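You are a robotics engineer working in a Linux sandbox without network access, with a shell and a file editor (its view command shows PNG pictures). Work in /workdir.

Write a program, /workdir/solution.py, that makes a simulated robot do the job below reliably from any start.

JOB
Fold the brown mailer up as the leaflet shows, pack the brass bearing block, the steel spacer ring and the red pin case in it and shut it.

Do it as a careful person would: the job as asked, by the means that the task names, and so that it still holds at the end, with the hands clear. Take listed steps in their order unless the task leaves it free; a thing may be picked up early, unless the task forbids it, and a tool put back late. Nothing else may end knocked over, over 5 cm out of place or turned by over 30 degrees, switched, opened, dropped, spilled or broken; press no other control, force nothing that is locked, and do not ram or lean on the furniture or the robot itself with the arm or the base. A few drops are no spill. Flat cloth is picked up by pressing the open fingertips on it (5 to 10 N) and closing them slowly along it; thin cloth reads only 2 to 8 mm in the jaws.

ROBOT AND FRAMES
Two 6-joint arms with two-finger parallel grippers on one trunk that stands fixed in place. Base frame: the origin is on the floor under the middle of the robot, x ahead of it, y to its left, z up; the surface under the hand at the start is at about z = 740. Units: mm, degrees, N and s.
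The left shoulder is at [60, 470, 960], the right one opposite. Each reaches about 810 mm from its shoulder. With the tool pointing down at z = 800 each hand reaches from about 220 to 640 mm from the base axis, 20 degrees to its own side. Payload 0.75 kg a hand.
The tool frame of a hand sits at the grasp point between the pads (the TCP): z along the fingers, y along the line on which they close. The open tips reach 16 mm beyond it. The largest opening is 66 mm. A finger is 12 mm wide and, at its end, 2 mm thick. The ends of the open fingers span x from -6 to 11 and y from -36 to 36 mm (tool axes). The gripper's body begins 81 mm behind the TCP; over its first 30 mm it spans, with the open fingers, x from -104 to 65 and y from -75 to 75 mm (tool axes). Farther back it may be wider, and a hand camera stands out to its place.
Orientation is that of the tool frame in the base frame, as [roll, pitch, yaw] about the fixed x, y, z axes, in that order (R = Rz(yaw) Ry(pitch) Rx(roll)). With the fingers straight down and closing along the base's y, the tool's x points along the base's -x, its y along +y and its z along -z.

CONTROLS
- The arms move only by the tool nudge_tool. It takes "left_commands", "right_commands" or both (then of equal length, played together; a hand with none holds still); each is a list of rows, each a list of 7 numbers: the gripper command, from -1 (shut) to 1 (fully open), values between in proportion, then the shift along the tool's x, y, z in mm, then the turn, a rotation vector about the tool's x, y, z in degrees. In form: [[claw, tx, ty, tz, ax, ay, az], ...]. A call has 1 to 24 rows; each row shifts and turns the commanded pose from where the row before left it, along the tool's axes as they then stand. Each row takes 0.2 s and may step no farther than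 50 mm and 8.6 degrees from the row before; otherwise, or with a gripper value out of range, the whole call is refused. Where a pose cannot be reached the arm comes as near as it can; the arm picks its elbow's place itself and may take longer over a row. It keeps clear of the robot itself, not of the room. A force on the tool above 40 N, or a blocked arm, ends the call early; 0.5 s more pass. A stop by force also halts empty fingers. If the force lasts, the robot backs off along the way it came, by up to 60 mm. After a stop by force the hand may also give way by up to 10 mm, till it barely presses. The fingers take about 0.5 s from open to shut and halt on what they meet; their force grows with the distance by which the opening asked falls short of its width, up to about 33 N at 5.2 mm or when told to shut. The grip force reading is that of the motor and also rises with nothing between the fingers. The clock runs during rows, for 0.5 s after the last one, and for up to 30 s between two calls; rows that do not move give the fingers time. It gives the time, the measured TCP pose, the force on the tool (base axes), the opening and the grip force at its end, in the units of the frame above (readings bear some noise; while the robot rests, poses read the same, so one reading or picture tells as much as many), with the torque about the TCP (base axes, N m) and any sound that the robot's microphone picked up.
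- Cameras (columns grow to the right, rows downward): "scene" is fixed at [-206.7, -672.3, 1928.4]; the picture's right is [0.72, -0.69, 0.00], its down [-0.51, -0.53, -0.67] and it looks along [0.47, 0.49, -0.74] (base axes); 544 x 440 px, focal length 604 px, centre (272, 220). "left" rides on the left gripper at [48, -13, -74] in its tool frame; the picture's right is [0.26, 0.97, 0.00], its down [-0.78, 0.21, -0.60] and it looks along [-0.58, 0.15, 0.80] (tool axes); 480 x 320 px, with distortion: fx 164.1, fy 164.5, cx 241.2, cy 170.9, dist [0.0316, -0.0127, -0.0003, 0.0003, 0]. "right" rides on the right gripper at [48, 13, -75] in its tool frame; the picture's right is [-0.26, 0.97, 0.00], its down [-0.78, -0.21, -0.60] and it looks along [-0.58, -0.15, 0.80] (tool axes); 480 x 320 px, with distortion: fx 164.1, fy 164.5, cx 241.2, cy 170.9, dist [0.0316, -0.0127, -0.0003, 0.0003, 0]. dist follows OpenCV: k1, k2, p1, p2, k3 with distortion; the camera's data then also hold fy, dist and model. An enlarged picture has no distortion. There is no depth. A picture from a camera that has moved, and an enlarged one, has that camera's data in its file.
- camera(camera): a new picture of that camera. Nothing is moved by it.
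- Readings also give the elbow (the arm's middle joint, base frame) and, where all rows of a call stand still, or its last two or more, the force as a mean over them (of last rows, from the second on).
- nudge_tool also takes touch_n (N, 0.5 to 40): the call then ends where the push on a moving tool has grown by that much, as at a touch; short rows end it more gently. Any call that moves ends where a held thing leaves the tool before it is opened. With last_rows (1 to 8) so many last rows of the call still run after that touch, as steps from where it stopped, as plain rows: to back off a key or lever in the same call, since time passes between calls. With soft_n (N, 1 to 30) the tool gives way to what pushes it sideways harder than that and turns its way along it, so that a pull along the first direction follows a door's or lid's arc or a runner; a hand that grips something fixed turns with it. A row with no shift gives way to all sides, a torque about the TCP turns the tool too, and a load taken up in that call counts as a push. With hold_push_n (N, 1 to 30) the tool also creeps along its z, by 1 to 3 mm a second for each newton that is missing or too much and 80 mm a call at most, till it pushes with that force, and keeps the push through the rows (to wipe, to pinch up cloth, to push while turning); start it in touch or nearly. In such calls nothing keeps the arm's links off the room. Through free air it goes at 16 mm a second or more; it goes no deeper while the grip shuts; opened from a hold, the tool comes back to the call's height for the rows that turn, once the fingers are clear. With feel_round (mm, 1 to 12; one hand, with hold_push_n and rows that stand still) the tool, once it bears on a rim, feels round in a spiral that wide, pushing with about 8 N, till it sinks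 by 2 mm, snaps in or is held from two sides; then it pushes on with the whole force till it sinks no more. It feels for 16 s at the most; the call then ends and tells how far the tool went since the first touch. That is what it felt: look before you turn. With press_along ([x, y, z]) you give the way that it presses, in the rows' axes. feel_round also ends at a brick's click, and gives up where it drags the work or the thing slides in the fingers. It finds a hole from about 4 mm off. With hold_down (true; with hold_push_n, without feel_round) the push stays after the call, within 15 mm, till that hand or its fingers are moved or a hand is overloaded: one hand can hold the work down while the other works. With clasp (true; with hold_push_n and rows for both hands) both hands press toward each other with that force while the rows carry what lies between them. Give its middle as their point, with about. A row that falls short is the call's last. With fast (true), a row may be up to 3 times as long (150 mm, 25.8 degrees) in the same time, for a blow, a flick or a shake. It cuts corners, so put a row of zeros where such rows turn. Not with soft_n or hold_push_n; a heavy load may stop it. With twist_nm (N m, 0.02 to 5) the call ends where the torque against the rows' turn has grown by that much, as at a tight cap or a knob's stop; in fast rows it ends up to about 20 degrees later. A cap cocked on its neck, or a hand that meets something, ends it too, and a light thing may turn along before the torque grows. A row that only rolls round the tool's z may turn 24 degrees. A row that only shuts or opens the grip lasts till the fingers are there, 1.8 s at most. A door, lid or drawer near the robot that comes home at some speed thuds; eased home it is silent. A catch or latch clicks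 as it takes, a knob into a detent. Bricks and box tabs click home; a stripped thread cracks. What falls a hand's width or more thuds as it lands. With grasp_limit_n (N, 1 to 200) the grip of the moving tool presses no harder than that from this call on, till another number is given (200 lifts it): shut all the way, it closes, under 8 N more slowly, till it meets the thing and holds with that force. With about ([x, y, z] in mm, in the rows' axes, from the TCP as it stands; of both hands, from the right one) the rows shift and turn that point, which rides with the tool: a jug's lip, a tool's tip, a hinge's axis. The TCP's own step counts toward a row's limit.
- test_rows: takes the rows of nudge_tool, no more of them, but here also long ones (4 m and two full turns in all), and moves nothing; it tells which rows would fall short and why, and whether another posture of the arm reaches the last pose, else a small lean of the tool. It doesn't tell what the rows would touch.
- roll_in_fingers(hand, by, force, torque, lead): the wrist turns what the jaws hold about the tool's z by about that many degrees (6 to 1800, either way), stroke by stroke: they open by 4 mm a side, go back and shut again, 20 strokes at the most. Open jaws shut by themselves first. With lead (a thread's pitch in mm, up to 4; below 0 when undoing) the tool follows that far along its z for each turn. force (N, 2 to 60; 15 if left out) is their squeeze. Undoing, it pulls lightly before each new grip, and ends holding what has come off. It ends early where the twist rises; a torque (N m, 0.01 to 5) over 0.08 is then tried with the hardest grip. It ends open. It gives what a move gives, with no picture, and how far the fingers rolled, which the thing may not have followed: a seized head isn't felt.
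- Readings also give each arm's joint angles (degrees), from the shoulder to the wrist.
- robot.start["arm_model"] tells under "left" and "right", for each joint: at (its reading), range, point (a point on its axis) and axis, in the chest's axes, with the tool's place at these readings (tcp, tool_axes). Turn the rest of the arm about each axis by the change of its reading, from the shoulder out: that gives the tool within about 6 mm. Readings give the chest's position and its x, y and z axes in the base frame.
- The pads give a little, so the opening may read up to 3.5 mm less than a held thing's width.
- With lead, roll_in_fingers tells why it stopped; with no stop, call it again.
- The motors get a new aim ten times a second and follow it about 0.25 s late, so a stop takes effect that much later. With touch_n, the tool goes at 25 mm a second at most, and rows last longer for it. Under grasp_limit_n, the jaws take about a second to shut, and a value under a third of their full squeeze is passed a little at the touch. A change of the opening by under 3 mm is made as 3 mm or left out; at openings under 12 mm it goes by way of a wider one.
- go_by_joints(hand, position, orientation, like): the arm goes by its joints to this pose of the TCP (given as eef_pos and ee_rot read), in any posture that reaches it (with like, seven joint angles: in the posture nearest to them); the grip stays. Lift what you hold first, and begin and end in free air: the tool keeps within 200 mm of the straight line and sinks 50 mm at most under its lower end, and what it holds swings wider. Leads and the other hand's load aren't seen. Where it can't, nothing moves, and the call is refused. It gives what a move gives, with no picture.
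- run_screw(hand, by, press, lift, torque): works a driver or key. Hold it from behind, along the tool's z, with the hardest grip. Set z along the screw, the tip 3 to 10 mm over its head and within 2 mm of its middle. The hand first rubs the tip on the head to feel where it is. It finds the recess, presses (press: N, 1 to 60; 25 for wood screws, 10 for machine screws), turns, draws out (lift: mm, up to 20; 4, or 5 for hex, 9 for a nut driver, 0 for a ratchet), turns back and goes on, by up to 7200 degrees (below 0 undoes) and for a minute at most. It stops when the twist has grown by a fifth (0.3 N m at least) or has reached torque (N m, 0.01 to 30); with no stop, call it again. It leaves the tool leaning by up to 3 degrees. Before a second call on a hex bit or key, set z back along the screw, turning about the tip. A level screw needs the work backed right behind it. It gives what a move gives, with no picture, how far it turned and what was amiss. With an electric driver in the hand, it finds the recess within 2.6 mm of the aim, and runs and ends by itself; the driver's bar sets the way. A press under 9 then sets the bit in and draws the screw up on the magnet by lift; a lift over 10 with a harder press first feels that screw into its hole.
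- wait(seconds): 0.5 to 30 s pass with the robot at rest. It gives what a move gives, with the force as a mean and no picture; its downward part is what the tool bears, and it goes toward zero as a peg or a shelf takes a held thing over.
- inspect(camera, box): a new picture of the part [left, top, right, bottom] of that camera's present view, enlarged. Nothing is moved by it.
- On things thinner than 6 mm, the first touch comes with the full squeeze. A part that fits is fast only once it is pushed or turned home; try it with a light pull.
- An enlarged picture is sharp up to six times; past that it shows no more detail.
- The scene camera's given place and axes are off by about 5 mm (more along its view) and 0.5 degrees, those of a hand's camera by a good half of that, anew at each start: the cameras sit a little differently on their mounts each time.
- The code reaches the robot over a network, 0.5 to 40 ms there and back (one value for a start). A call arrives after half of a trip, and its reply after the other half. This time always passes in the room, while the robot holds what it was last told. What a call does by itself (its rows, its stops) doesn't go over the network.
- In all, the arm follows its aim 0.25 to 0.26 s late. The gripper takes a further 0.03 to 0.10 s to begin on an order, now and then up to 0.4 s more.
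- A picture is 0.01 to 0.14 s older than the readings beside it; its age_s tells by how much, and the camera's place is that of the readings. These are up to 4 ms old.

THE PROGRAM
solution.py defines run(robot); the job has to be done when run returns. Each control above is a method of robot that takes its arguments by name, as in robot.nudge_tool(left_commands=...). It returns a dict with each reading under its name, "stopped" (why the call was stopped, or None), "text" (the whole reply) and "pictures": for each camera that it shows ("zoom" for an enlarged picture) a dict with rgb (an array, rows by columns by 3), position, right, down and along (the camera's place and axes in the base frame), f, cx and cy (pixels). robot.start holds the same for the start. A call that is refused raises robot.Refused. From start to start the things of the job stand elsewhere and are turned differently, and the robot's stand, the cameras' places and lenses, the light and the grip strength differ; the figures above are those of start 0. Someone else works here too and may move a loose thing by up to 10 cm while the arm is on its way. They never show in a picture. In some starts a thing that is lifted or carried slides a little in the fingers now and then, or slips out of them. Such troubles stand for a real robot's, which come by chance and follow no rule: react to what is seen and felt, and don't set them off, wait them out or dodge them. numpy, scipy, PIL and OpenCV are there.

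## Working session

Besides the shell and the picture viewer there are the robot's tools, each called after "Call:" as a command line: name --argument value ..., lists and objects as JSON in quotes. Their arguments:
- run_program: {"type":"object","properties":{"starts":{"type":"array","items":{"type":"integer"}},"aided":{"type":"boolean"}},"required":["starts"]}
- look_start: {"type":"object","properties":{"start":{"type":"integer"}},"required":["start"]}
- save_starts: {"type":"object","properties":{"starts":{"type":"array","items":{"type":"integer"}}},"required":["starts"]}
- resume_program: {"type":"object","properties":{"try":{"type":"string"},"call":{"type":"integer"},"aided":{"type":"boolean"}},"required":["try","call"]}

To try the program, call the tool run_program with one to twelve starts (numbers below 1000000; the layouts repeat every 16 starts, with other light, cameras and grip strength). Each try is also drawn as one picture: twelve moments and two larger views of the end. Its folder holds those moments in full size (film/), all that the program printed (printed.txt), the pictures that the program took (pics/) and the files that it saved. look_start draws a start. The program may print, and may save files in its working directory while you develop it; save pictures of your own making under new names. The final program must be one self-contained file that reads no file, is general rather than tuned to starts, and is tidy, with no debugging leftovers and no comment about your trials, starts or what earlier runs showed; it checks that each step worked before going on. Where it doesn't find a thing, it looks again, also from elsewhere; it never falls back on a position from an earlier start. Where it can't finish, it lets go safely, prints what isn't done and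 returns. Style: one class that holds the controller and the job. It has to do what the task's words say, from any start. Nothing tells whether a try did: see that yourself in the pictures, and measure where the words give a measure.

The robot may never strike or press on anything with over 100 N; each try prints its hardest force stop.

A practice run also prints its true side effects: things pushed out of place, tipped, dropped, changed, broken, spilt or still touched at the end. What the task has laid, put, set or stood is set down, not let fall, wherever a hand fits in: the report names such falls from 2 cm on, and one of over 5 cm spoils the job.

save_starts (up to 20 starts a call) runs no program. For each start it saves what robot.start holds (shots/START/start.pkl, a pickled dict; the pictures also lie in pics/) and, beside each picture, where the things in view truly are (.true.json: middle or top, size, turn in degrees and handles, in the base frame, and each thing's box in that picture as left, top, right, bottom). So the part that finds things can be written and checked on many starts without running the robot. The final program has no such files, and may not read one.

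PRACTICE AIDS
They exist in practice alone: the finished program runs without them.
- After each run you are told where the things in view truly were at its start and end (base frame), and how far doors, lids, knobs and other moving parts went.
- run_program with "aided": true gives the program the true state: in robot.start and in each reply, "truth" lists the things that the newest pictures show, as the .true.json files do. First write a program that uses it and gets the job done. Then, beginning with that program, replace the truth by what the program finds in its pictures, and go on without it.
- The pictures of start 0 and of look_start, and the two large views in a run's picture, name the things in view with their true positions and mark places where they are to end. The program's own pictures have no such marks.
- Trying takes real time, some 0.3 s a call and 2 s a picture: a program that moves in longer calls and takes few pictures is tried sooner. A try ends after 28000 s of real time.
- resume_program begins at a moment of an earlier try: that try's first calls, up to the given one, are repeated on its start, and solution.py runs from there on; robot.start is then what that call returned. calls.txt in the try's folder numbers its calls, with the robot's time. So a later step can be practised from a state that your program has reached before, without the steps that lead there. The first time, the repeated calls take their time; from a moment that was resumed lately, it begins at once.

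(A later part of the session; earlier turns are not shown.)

```bash
cd /workdir; for r in 036 037 038 039 040 041 044 045; do echo "== $r"; sed -n '/^def experiment/,$p' runs/${r}_start0/solution.py | cut -c1-250; done; for r in 027 028 038 039 040 041; do echo "== $r"; cut -c1-170 runs/${r}_start0/log.txt | grep -v '^        '; done
```

```text
== 036
def experiment(b):
    hand='right'; b.peek('scene')
    def S(t):
        b.peek('scene'); b.show(t,hand); print('    grip',b.now['right_gripper_force'],b.now['right_grip_width'],[b.true['right '+n] for n in ('outer','top','inner')],b.true['front'],b.true['back'])
    P=lambda y,z,e,f=0: b.side_pose(hand,y,z,e,f,-8)
    path=((88,32,34),(96,30,22))
    b.move({hand: [P(y, z, 88, -o / 2) for y,z,o in path]}, {hand: [p[2] for p in path]}, mm=3,grasp_limit_n=200); S('22')
    b.move({hand: P(106, 32, 84)}, {hand: 0}, mm=2, rest=4); S('33N'); b.mark('N')
    b.move({hand: P(107, 28, 94)}, degrees=2); S('e94')
    b.move({hand: P(107, 26, 104)}, degrees=2); S('e104')
    b.move({hand: P(107, 30, 95)}, rest=8, grasp_limit_n=3); S('3N')
    b.move({hand: P(107, 16, 95)}, mm=2); S('z16')
    b.move({hand: P(107, 16, 95)}, rest=8, grasp_limit_n=1.5); S('1.5N')
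    b.move({},{hand:45},rest=3); S('open'); b.snap(150)
== 037
def experiment(b):
    hand='right'; b.peek('scene')
    def S(t):
        b.peek('scene'); b.show(t,hand); print('    grip',b.now[hand+'_gripper_force'],b.now[hand+'_grip_width'],[b.true[hand+' '+n] for n in ('outer','top','inner')],b.true['front'],b.true['back'])
    P=lambda y,z,e,f=0: b.side_pose(hand,y,z,e,f,-8)
    b.move({hand: P(101, 30, 105)}, pushes={hand:-6*Z}, degrees=2); S('e105')
    b.move({hand: P(101, 30, 115)}, pushes={hand:-6*Z}, degrees=2); S('e115')
    b.move({hand: P(105, 34, 92)},{hand:30},rest=2); S('open')
    b.move({hand: P(105, 32, 90)},{hand:0},rest=3); b.move({hand:b.where(hand)},pushes={hand:-8*Z}); S('hold')
    hand='left'
    b.move({hand: b.where(hand)}); S('l')
    for e in (100,110,120):
        b.move({hand: b.side_pose(hand,104,32,e,0,-16)}, pushes={hand:-6*Z}, degrees=2); S(f'e{e}')
    b.move({hand: P(105, 36, 92)},{hand:30},rest=2); S('open')
    b.move({hand: P(105, 100, 90)}); b.move({},{hand:0},rest=2)
    b.move({hand: P(104, 77, 90)},mm=6); b.move({hand: P(104, 76, 90)},pushes={hand:-10*Z}); S('press')
    b.move({hand: P(105, 100, 90)}); S('up')
    b.move({},{'right':30},rest=2); b.move({'right':b.side_pose('right',105,110,90,0,-8)}); b.look(front=5,back=5); b.snap(200); b.show('all'); b.mark('P')
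== 038
def experiment(b):
    hand='left'; b.peek('scene')
    def S(t):
        b.peek('scene'); b.show(t,hand); print('    grip',b.now[hand+'_gripper_force'],b.now[hand+'_grip_width'],[b.true[hand+' '+n] for n in ('outer','top','inner')],b.true['front'],b.true['back'])
    P=lambda y,z,e,f=0: b.side_pose(hand,y,z,e,f,-8)
    def on_inner(outer, fold, radius, elevation, off=2):
        point = carry(folded("left inner", outer, min(fold, 90), max(fold - 90, 0)), (0, 188.1 + radius, -off))
        return P(*point[1:], elevation, -34)
    if b.stage<'G':
        b.move({'right': b.on_front('right',92)},pushes={'right':-9*Z},degrees=3); S('F92')
        outer, fold = b.shape[hand + " outer"], b.shape[hand + " top"] + b.shape[hand + " inner"]
        b.move({hand: [on_inner(outer, fold, 110, 50, 25), on_inner(outer, fold, 35, 50, 22)]}, {hand: 66})
        b.move({hand: [on_inner((outer + 92) / 2, fold, 30, 52), on_inner(92, fold + 10, 26, 60), on_inner(92, 50, 22, 72), on_inner(92, 80, 20, 84)]}, mm=14); S('level')
        b.shape.update({hand + " outer": 90, hand + " top": 35, hand + " inner": 52, hand + " front ear": 90, hand + " back ear": 90, 'front':90})
        b.unclamp('right'); b.retire('right'); b.glance('right',back=5,front=4); S('free'); b.clamp_lid('right'); S('lid'); b.mark('G')
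    for y,z,o in ((84,70,50),(85,60,40),(86,48,34),(88,36,30),(96,28,22)):
        b.move({hand: P(y, z, 84, -o / 2)}, {hand: [o]}, mm=4,grasp_limit_n=200); S(f'z{z}')
    b.mark('G2')
    b.move({hand: P(106, 28, 84)}, {hand: 0}, mm=2, rest=4); S('33N')
    b.move({hand: P(106, 27, 94)}, degrees=2,pushes={hand:-5*Z}); S('e94')
    b.move({hand: P(104, 26, 104)}, degrees=2,pushes={hand:-5*Z}); S('e104')
    b.move({},{hand:40},rest=2); b.move({hand: P(105, 100, 90)}); S('open'); b.move({},{hand:0},rest=2)
    b.move({hand: P(104, 79, 90)},mm=6); b.move({hand: P(104, 76, 90)},pushes={hand:-10*Z}); S('press')
    b.move({hand: P(105, 100, 90)}); S('up'); b.mark('H')
== 039
def experiment(b):
    hand='left'; b.peek('scene')
    def S(t):
        b.peek('scene'); b.show(t,hand); print('    grip',b.now[hand+'_gripper_force'],b.now[hand+'_grip_width'],[b.true[hand+' '+n] for n in ('outer','top','inner')],b.true['front'],b.true['back'])
    P=lambda y,z,e,f=0: b.side_pose(hand,y,z,e,f,-8)
    b.shape.update({f"{hand} {name}": 90 for name in ("outer", "top", "inner", "front ear", "back ear")}, front=88, back=90)
    b.shape.update(x=b.true['x']+3,y=b.true['y'])
    b.move({hand: b.pose(hand,(-10,100,100),90,35,90)})
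    b.move({hand: b.pose(hand,(-10,102,78),90,35,90)},mm=6)
    for f in (6,12,18):
        b.move({hand: b.pose(hand,(-10,102,76),90,35,90)},pushes={hand:-f*Z}); S(f'press{f}')
    b.move({hand: b.pose(hand,(-10,120,120),90,35,90)}); S('up'); b.unclamp_lid('right'); b.look(front=4,back=4); S('free'); b.snap(150); b.mark('H')
    b.move({hand: b.pose(hand,(-10,40,140),150,60,0)}); b.view(hand)
== 040
def experiment(b):
    b.peek('scene')
    b.clamp_side('left'); b.retire('right'); b.glance('right')
    b.raise_side('right'); b.glance('right',**{'right outer':10,'right top':8}); b.bend_side('right'); b.mark('I'); b.close_side('right')
    b.release('left',40,b.shifted('left',80*Z))
    b.look(front=3,back=3); b.seat_sides(); b.look(front=3,back=3); b.show('all'); b.mark('J')
== 041
def experiment(b):
    b.peek('scene'); b.VERB=2
    b.close_side('right'); b.retire('right'); b.show('x','left')
    b.release('left',40,b.shifted('left',80*Z))
    b.look(front=3,back=3); b.seat_sides(); b.look(front=3,back=3); b.show('all'); b.VERB=1; b.mark('J')
== 044
def experiment(b):
    b.peek('scene'); b.VERB=2
    for h in HANDS: b.swing(h,b.standby(h))
    b.glance(*HANDS,front=3,back=3,lid=4); b.show('all'); b.items={}
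    b.keep(b.view('scene',(450,350,740),250),'left'); b.keep(b.view('scene',(450,-350,740),250),'right')
    for n in ITEMS: b.locate(n)
    b.pack(RING,-22,7); b.pack(CASE,5,54); b.retire('left'); b.pack(BLOCK,5,-45)
    b.look(front=3,back=3,lid=4); b.snap(); b.show('all')
    for n in ITEMS: b.locate(n)
    b.mark('K')
== 045
def experiment(b):
    b.peek('scene'); b.VERB=1
    if b.stage<'L':
        b.bend_tuck('left'); b.retire('left'); b.glance(*HANDS,lid=5,tuck=10); b.mark('L')
    if b.stage<'M':
        b.fold_wings(); b.look(lid=12,tuck=8); b.show('all'); b.mark('M')
    b.shut_lid(); b.look(lid=8); b.show('all'); b.snap(130); b.call('wait',seconds=10); b.peek('scene'); b.show('all'); b.mark('N')
== 027
 63 edge      l[220 127  7] e[2.2 1.2 -0.1] f[1 11 -3] box(-2,-2,-0) 
 64 pried     l[220 118 39] e[2.2 2.3 -1.9] f[0 9 -3] box(-2,-3,-0) lw30
 76 fit x 276(+4~0) y 28(+0~0) yaw -5(+1~0) lw 9(-0~1)
 78 28        l[192 89 96] e[5.8 7.9 -3.3] f[9 0 -9] r[-17 -91  6] e[-1.2 0.2 0.1] f[-1 -2 21] box(-3,-1,-1) tilt3 B17 lid8 lw17 rfe3 rbe2 rO4
 80 pinch     l[36 82 149] e[2.9 1.7 4. ] f[1 2 1] r[-17 -92  6] e[-1.1 -0.1 -0.1] f[0 1 20] box(-3,-1,-2) B100 lid4 lw9
 84 147       l[-55 77 90] e[2. -3.2 7.9] f[2 -1 8] box(-4,-8,-1) B138 lid12 lbe-3 lw7
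 88 done      l[77 220 146] e[0.9 2. -1.4] f[9 -1 -6] r[-217 -162 102] e[-0.2 -2.2 -0.7] f[-2 1 -3] box(7,3,6) B79 lw8
 95 fit x 471(+4~0) y 10(+2~0) yaw 6(-0~0) B 78(-1~0) lid 0(+0~1)
MARK B 96 t 142.5
104 fit x 472(+4~0) y 11(+2~0) yaw 6(-0~0)
112 edge      l[-83 24 10] e[22.  8.7 3.2] f[-10  2 -2] box(17,-14,-8) F2 B74 lw8
113 pried     l[-48 39 46] e[42.6 24.4 -2.7] f[1 -2 -5] box(18,-14,-9) B74 lw8
124 fit x 491(+3~0) y 17(+2~0) yaw -1(+0~0) F 1(+1~1)
125 scoop     l[-97 28 28] e[-0.1 -1.9 1. ] f[-3 7 3] r[19 -94  4] e[0.1 2.4 0.2] f[-1 1 19] box(-3,-2,-0) B74 lw8
126 148       l[10 32 46] e[1.4 1.6 -1.1] f[-10 10  3] r[19 -95  4] e[0.1 2.2 -0. ] f[0 1 18] box(-3,-2,-0) B74 lw8
136 fit x 491(+3~0) y 18(+3~0) yaw -1(+0~0) F 0(+0~0) B 74(-0~0)
MARK D 137 t 206.2
   NOTE 140 left hand out of reach, approached as far as the arm can row 9 (row 9: the arm would meet the robot's body; short by 32.0 mm and 5.0 degrees)
Traceback (most recent call last):
  File "solution.py", line 890, in run
    try: experiment(b)
  File "solution.py", line 900, in experiment
    b.clamp_front(OTHER[h]); b.glance(h,front=4)
    ~~~~~~~~~~~~~^^^^^^^^^^
  File "solution.py", line 742, in clamp_front
    self.reach({hand: at(150)}, 40)
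    ~~~~~~~~~~^^^^^^^^^^^^^^^^^^^^^
  File "solution.py", line 571, in reach
    self.move(poses, mm=42)
    ~~~~~~~~~^^^^^^^^^^^^^^
  File "solution.py", line 289, in move
    raise Trouble(f"a move was stopped: {stop}")
<run_path>.Trouble: a move was stopped: row 9 (row 9: the arm would meet the robot's body; short by 32.0 mm and 5.0 degrees)

time 214.1
== 028
105 fit x 472(+4~0) y 11(+3~0) yaw 6(-0~0)
110 edge      l[-104  14  7] e[0.3 -0.5 0.1] f[-12 -7 -3] r[-13 -37  5] e[-4.7 2.2 0.2] f[9 2 22] box(-2,-2,-1) B77 lw8
111 pried     l[-81 19 44] e[10.1 4.3 -4.8] f[-6 -2 -8] r[-13 -37  5] e[-3.8 1.6 0.1] f[11 6 22] box(1,-4,-2) F6 B76 lw8
122 fit x 477(+4~0) y 9(+2~0) yaw 4(-0~0) F 6(-0~1)
123 scoop     l[-103  26  26] e[-6.5 -4.4 -1.3] f[-6 7 4] r[25 -88  3] e[-0.8 3.1 -0.5] f[-2 0 20] box(-3,-2,-1) F11 B76 lw8
124 148       l[6 24 54] e[-2.3 -6.  6.3] f[-10 11  8] r[26 -88  3] e[-0.  3.1 -0.3] f[0 2 19] box(1,-1,-3) F137 B76 lfe-3 lw8 rfe-3
134 fit x 481(+3~0) y 10(+2~0) yaw 1(+0~0) F 82(+1~0) B 75(-1~0)
MARK D 135 t 202.5
142 clamp     l[-70 53 52] e[-1.2 1.2 -2.5] f[-2 4 15] box(-2,0,0) F85 B74 lw8
144 fit x 451(+3~0) y -0(-0~1) yaw -0(-0~0) F 86(+1~1)
150 front ear r[-33 -75 14] e[4. -2.6 -0.3] f[-6 -6 4] box(-3,0,0) F85 B74 lw8 rfe137
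152 done      box(-3,0,0) F85 B74 lw8 rfe80
157 back ear  r[35 -77 23] e[0.7 1.1 1.8] f[-7 -5 5] box(-3,0,0) F85 B70 lw8 rfe80 rbe136
159 done      box(-3,0,0) F85 B70 lw8 rfe80 rbe79
171 fit x 455(+3~0) y -0(+2~0) yaw 1(-0~0) F 82(+1~1) B 69(-0~0) rfe 78(-2~10) rbe 77(-2~10)
178 clamp     r[-72 -54 52] e[-2.3 -0.9 -2.7] f[0 -2 15] box(-6,-2,-1) F85 B70 lw8 rfe80 rbe79
180 fit x 448(+4~0) y 0(+2~0) yaw -0(+1~0) F 86(+1~1)
186 front ear l[-32 74 13] e[4.3 2. -1. ] f[-5 5 3] box(-4,-2,-1) F85 B70 lfe135 lw8 rfe80 rbe79
188 done      box(-4,-2,-1) F85 B70 lfe79 lw8 rfe80 rbe79
193 back ear  l[37 76 22] e[-0. -1.3 -1.7] f[-8 6 5] box(-4,-2,-1) F85 B70 lfe79 lbe134 lw8 rfe80 rbe79
195 done      box(-4,-2,-1) F85 B70 lfe79 lbe78 lw8 rfe80 rbe79
201 fit x 448(+4~0) y 0(+2~0) yaw -0(+1~0) F 87(+2~1) B 69(-0~0) lfe 78(-1~10) lbe 80(+1~1)
MARK E 202 t 341.9
207 edge      l[-19 228  6] e[1.1 4. -0.8] f[-5 13 1] r[-69 -55 52] e[-2.2 -0.9 -2.1] f[0 -7 11] box(-4,-2,-1) F85 B70 lfe79 lbe78 lw8 rfe80 rbe79
209 pried     l[-25 182 95] e[-5. -13.8  0.7] f[2 1 -6] r[-69 -54 52] e[-1.9 -0.3 -2.6] f[-3 -5 10] box(-3,-2,-1) F86 B70 lfe79 lbe78 lw8 lT5 rfe80 rbe79
213 fit x 449(+4~0) y 0(+2~0) yaw -1(+0~0) lO 0(+0~1) lT 3(-1~1)
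214 scoop     l[-21 206 30] e[1.5 1.3 -0.9] f[-6 4 3] box(-4,-3,-0) F85 B70 lfe79 lbe78 lw8 lO2 lT10 lI4 rfe80 rbe79
215 up        l[-20 70 144] e[2.7 0.4 -1.1] f[-7 6 2] box(-3,-3,-1) F85 B70 lfe90 lbe91 lw8 lO90 lT15 lI7 rfe80 rbe79
220 fit x 448(+2~0) y -1(+2~0) yaw -1(+1~0) lO 47(+2~1) lT 9(+0~2)
MARK F 221 t 372.2
223 flat      l[-14 81 82] e[5.3 3.4 2.5] f[-5 9 4] box(-2,-2,-1) F85 B70 lfe94 lbe96 lw8 lO91 lT36 lI51 rfe80 rbe79
224 rolled    l[-13 80 60] e[7.4 -20.3 37.3] f[-1 -5 20] box(-2,-2,-1) F85 B70 lfe90 lbe90 lw8 lO90 lT10 lI102 rfe80 rbe79
226 shut      l[-13 82 60] e[7.1 -22.6 36.9] f[-2 -3 18] box(-2,-2,-1) F85 B71 lfe90 lbe90 lw8 lO90 lT10 lI103 rfe80 rbe79
237 fit x 450(+4~0) y 5(+5~1) yaw -1(+0~0) lO 45(-4~1)
237 done      box(-3,-5,-0) F81 B72 lfe80 lbe78 lw8 lO50 lT20 lI62 rfe80 rbe79
MARK G 238 t 403.6
time 403.6
== 038
224 F92       l[-26 265 108] e[-2.8 -0.9 -0.4] f[7 -2 -5] g66 box(-2,-2,-1) F91 B70 lfe88 lbe78 lw8 lO44 lT8 lI3 rfe80 rbe79
    grip 0.0 65.7 [44.4, 8.1, 2.7] 90.9 69.9
227 level     l[-1 114 83] e[5.4 0.8 4.7] f[-8 10 7] g65 box(-2,-2,-1) lfe90 lbe96 lO90 lT42 lI37
    grip 0.0 65.2 [90.4, 41.5, 36.8] 91.3 69.8
233 fit x 450(+4~0) y -4(+1~0) yaw -2(+0~0) B 70(-0~0) F 92(+1~1)
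234 free      l[-3 115 83] e[6. -1.5 5.3] f[-3 6 5] g66 box(-4,-1,-0) 
    grip 0.0 65.5 [90.3, 41.1, 37.4] 91.0 70.2
241 lid       r[64 -80 148] e[0.4 -0.2 -0.6] f[8 3 3] g2 box(-6,-3,-1) B88 lid3 lbe90
242 lid       l[-3 114 82] e[5.5 -2.3 4. ] f[-2 3 5] g66 box(-6,-3,-1) 
    grip 0.1 65.6 [90.3, 42.5, 36.6] 90.7 88.0
MARK G 243 t 406.1
245 z70       l[-4 104 72] e[3.6 -5.2 4.9] f[-6 7 4] g50 box(-6,-3,-1) F84 lT65
    grip 0.1 50.2 [90.3, 64.8, 37.7] 83.5 88.1
247 z60       l[-3 100 63] e[3.9 -4.7 5.2] f[-5 7 6] g40 box(-6,-3,-1) lO89 lT81 lI40
    grip 0.1 39.6 [88.8, 81.3, 40.3] 83.4 88.1
249 z48       l[-3 96 52] e[4.2 -7.2 5.9] f[-3 4 4] g33 box(-6,-3,-1) lT88 lI50
    grip 0.8 33.0 [88.4, 87.6, 49.9] 84.1 88.1
251 z36       l[-3 94 40] e[4.2 -8.7 5.3] f[1 -1 6] g30 box(-6,-3,-1) lT90 lI60
    grip 0.6 30.2 [88.8, 90.1, 59.6] 84.5 88.4
253 z28       l[-8 99 30] e[-0.5 -8.4 3. ] f[0 -3 6] g22 box(-6,-3,-1) lI74
    grip 1.6 22.3 [89.2, 90.4, 74.4] 84.6 88.4
MARK G2 254 t 414.6
256 33N       l[-8 98 30] e[-0.4 -7.9 2. ] f[-1 -2 3] g20 box(-6,-3,-1) lT88 lI77
    grip 33.2 19.5 [89.2, 88.4, 77.4] 84.6 88.4
258 e94       l[-8 102 30] e[0.1 -3.5 3.4] f[-7 10 14] g8 box(-5,-4,-0) lT70 lI110
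    grip 32.9 8.5 [90.3, 70.3, 109.7] 84.1 88.4
   HEARD 259 .0003], [0.0, 1.0, -0.0002], [-0.0003, 0.0002, 1.0]] | heard: click, click
   NOTE 259 heard click, click
260 e104      l[-8 99 31] e[-0.1 -5.2 4.5] f[-8 13 15] g14 box(-2,-10,1) lO90 lT80 lI100
    grip 33.0 13.9 [90.4, 80.4, 99.9] 84.1 88.4
263 open      l[-8 105 100] e[-0.  0.4 -0.1] f[7 -9 -4] g40 box(-2,-10,1) F88 B90
    grip 0.1 39.9 [89.7, 80.1, 99.3] 87.6 89.6
267 press     l[-16 112 56] e[-8.3  7.7 -20.3] f[0 0 3] g0 box(-3,-10,1) 
    grip 26.0 0.0 [89.7, 80.3, 99.1] 87.7 89.7
269 up        l[-6 104 101] e[1.8 -1.1 0.6] f[0 -1 -6] g0 box(-3,-10,1) 
    grip 25.7 0.0 [89.7, 80.3, 99.1] 87.7 89.9
MARK H 270 t 428.5
time 428.5
== 039
275 press6    l[-10 101 76] e[-0.1 -1.3 -0.4] f[2 -1 12] g0 box(-3,-0,1) lT82 lI97
    grip 25.4 0.0 [89.7, 82.4, 97.0] 87.7 90.1
277 press12   l[-11 101 75] e[-0.6 -1.2 -1.4] f[-2 -3 18] g0 box(-3,-0,1) lT89 lI91
    grip 25.7 0.0 [89.6, 88.7, 90.7] 87.7 90.2
279 press18   l[-10 101 74] e[-0.2 -1.4 -2. ] f[-1 -3 25] g0 box(-3,-0,1) lT95 lI85
    grip 25.3 0.0 [89.6, 94.8, 84.6] 87.8 90.2
281 up        l[-10 118 119] e[-0.3 -1.9 -1.1] f[7 -5 -5] g0 box(-9,8,1) lid2
    grip 25.5 0.0 [89.6, 94.8, 84.6] 87.8 90.2
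289 fit x 444(+4~0) y -4(+2~0) yaw -1(-0~0) F 90(+2~0) B 91(+1~0)
290 free      l[2 271 200] e[1.7 1.2 -0.1] f[10 -2 -1] g66 box(-4,-2,0) 
    grip 0.1 66.0 [89.6, 94.8, 84.6] 87.8 90.2
MARK H 292 t 449.2
time 451.7
== 040
304 fit x 444(+4~0) y -2(+2~0) yaw -1(-0~0)
309 edge      l[-9 104 38] e[0.7 -1.  0.6] f[-4 9 16] g8 r[-21 -229  6] e[-0.8 -4.6 -1.2] f[-5 -13  0] g66 box(-4,-2,0) lI86
311 pried     l[-9 103 37] e[0.2 -1.8 0.3] f[3 1 17] g8 r[-26 -184  96] e[-6.3 11.6 0.9] f[1 -1 -4] g66 box(-2,-2,0) rT5
315 fit x 445(+3~0) y -3(+1~0) yaw -1(+0~0) rO 2(+2~1) rT 1(-4~2)
316 scoop     r[-13 -206  32] e[1.1 -1.2 0.6] f[-6 -3 3] g66 box(-3,-1,-0) rO3 rT10 rI4
317 up        r[-14 -72 145] e[0.2 -2.6 0.5] f[-7 -6 2] g66 box(-3,-1,-0) rfe90 rO90 rT15 rI7
321 fit x 445(+3~0) y -4(+0~0) yaw -0(+1~0) rO 46(-44~1) rT 9(+1~1)
324 flat      r[-3 -113  84] e[5.6 -1.1 5.9] f[-4 -7 5] g66 box(-3,-0,-1) B87 rbe90 rT58 rI14
MARK I 325 t 497.1
327 rolled    r[-10 -98 35] e[0.4 7.4 6.6] f[-4 -4 5] g24 box(-3,-0,-1) rT98 rI64
329 squeezed  r[-10 -97 34] e[-0.1 8.7 7.4] f[-4 -3 8] g20 box(-3,-1,-1) rT88 rI77
331 sheared   r[-10 -107  34] e[0.3 6.3 7.5] f[-7 -10 15] g17 box(-3,-0,-1) rT74 rI106
   NOTE 333 heard click, click
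334 sheared   r[-9 -106  33] e[0.7 6.8 5.7] f[-6 -9 12] g17 box(-3,-0,-1) rT80 rI100
   NOTE 337 left hand out of reach, approached as far as the arm can row 1 (row 1: the arm can't take that pose from this posture; short by 0.0 mm and 4.0 degrees)
Traceback (most recent call last):
  File "solution.py", line 958, in run
    try: experiment(b)
  File "solution.py", line 966, in experiment
    b.release('left',40,b.shifted('left',80*Z))
    ~~~~~~~~~^^^^^^^^^^^^^^^^^^^^^^^^^^^^^^^^^^
  File "solution.py", line 777, in release
    self.move({hand: [self.aim[hand]] * 3 + list(path)}, {hand: opening}, pushes={hand: [bearing] * 2 + [0 * Z] * (1 + len(path))})
    ~~~~~~~~~^^^^^^^^^^^^^^^^^^^^^^^^^^^^^^^^^^^^^^^^^^^^^^^^^^^^^^^^^^^^^^^^^^^^^^^^^^^^^^^^^^^^^^^^^^^^^^^^^^^^^^^^^^^^^^^^^^^^^^
  File "solution.py", line 291, in move
    raise Trouble(f"a move was stopped: {stop}")
<run_path>.Trouble: a move was stopped: row 1 (row 1: the arm can't take that pose from this posture; short by 0.0 mm and 4.0 degrees)

time 513.4
== 041
328 rolled    r[-10 -99 36] e[0.9 7.7 6.5] f[-5 -4 4] g27 q[52 43 80 -24 57 70] box(-3,-0,-1) rT98 rI64
330 squeezed  r[-10 -99 37] e[-0.  9.3 10.5] f[-7 -9 10] g21 q[52 43 79 -25 58 70] box(-3,-0,-1) rfe93 rbe93 rT81 rI86
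332 back      r[-10 -101  37] e[-0.3 2.6 9.7] f[2 6 3] g9 q[48 36 93 -17 38 63] box(-3,-0,-1) rfe90 rbe90 rT66 rI114
   NOTE 333 heard click, click
334 sheared   r[-9 -106  34] e[1.1 6.9 7.1] f[-6 -10 15] g17 q[53 46 74 -26 66 70] box(-3,-0,-1) rT80 rI100
339 x         l[-8 106 37] e[0.8 -0.7 0.1] f[0 0 17] g8 q[51 39 87 -24 44 67] box(-3,-0,-1) B89
   NOTE 340 left hand out of reach, approached as far as the arm can row 1 (row 1: the arm can't take that pose from this posture; short by 0.0 mm and 4.0 degrees)
347 fit x 443(+4~0) y -1(+2~0) yaw 1(-0~0) F 91(+2~0) B 89(+0~0)
353 seat      l[-10 107 73] e[-0.1 6.6 -1.9] f[-7 7 35] g0 q[28 36 106 86 48 -43] r[-9 -100  76] e[0.8 0.4 1.2] f[-1 2 22] g0 q[26 36 103 85 49 -39] box(-4,-3,0) lT93 rT9
360 fit x 443(+4~0) y -4(+1~0) yaw 0(-1~0) F 91(+2~0) B 89(+0~0)
360 all       box(-4,-1,1) F89 B89 lfe90 lbe90 lw8 lO90 lT93 lI86 rfe90 rbe90 rO90 rT91 rI88
MARK J 361 t 542.1
time 542.1
```

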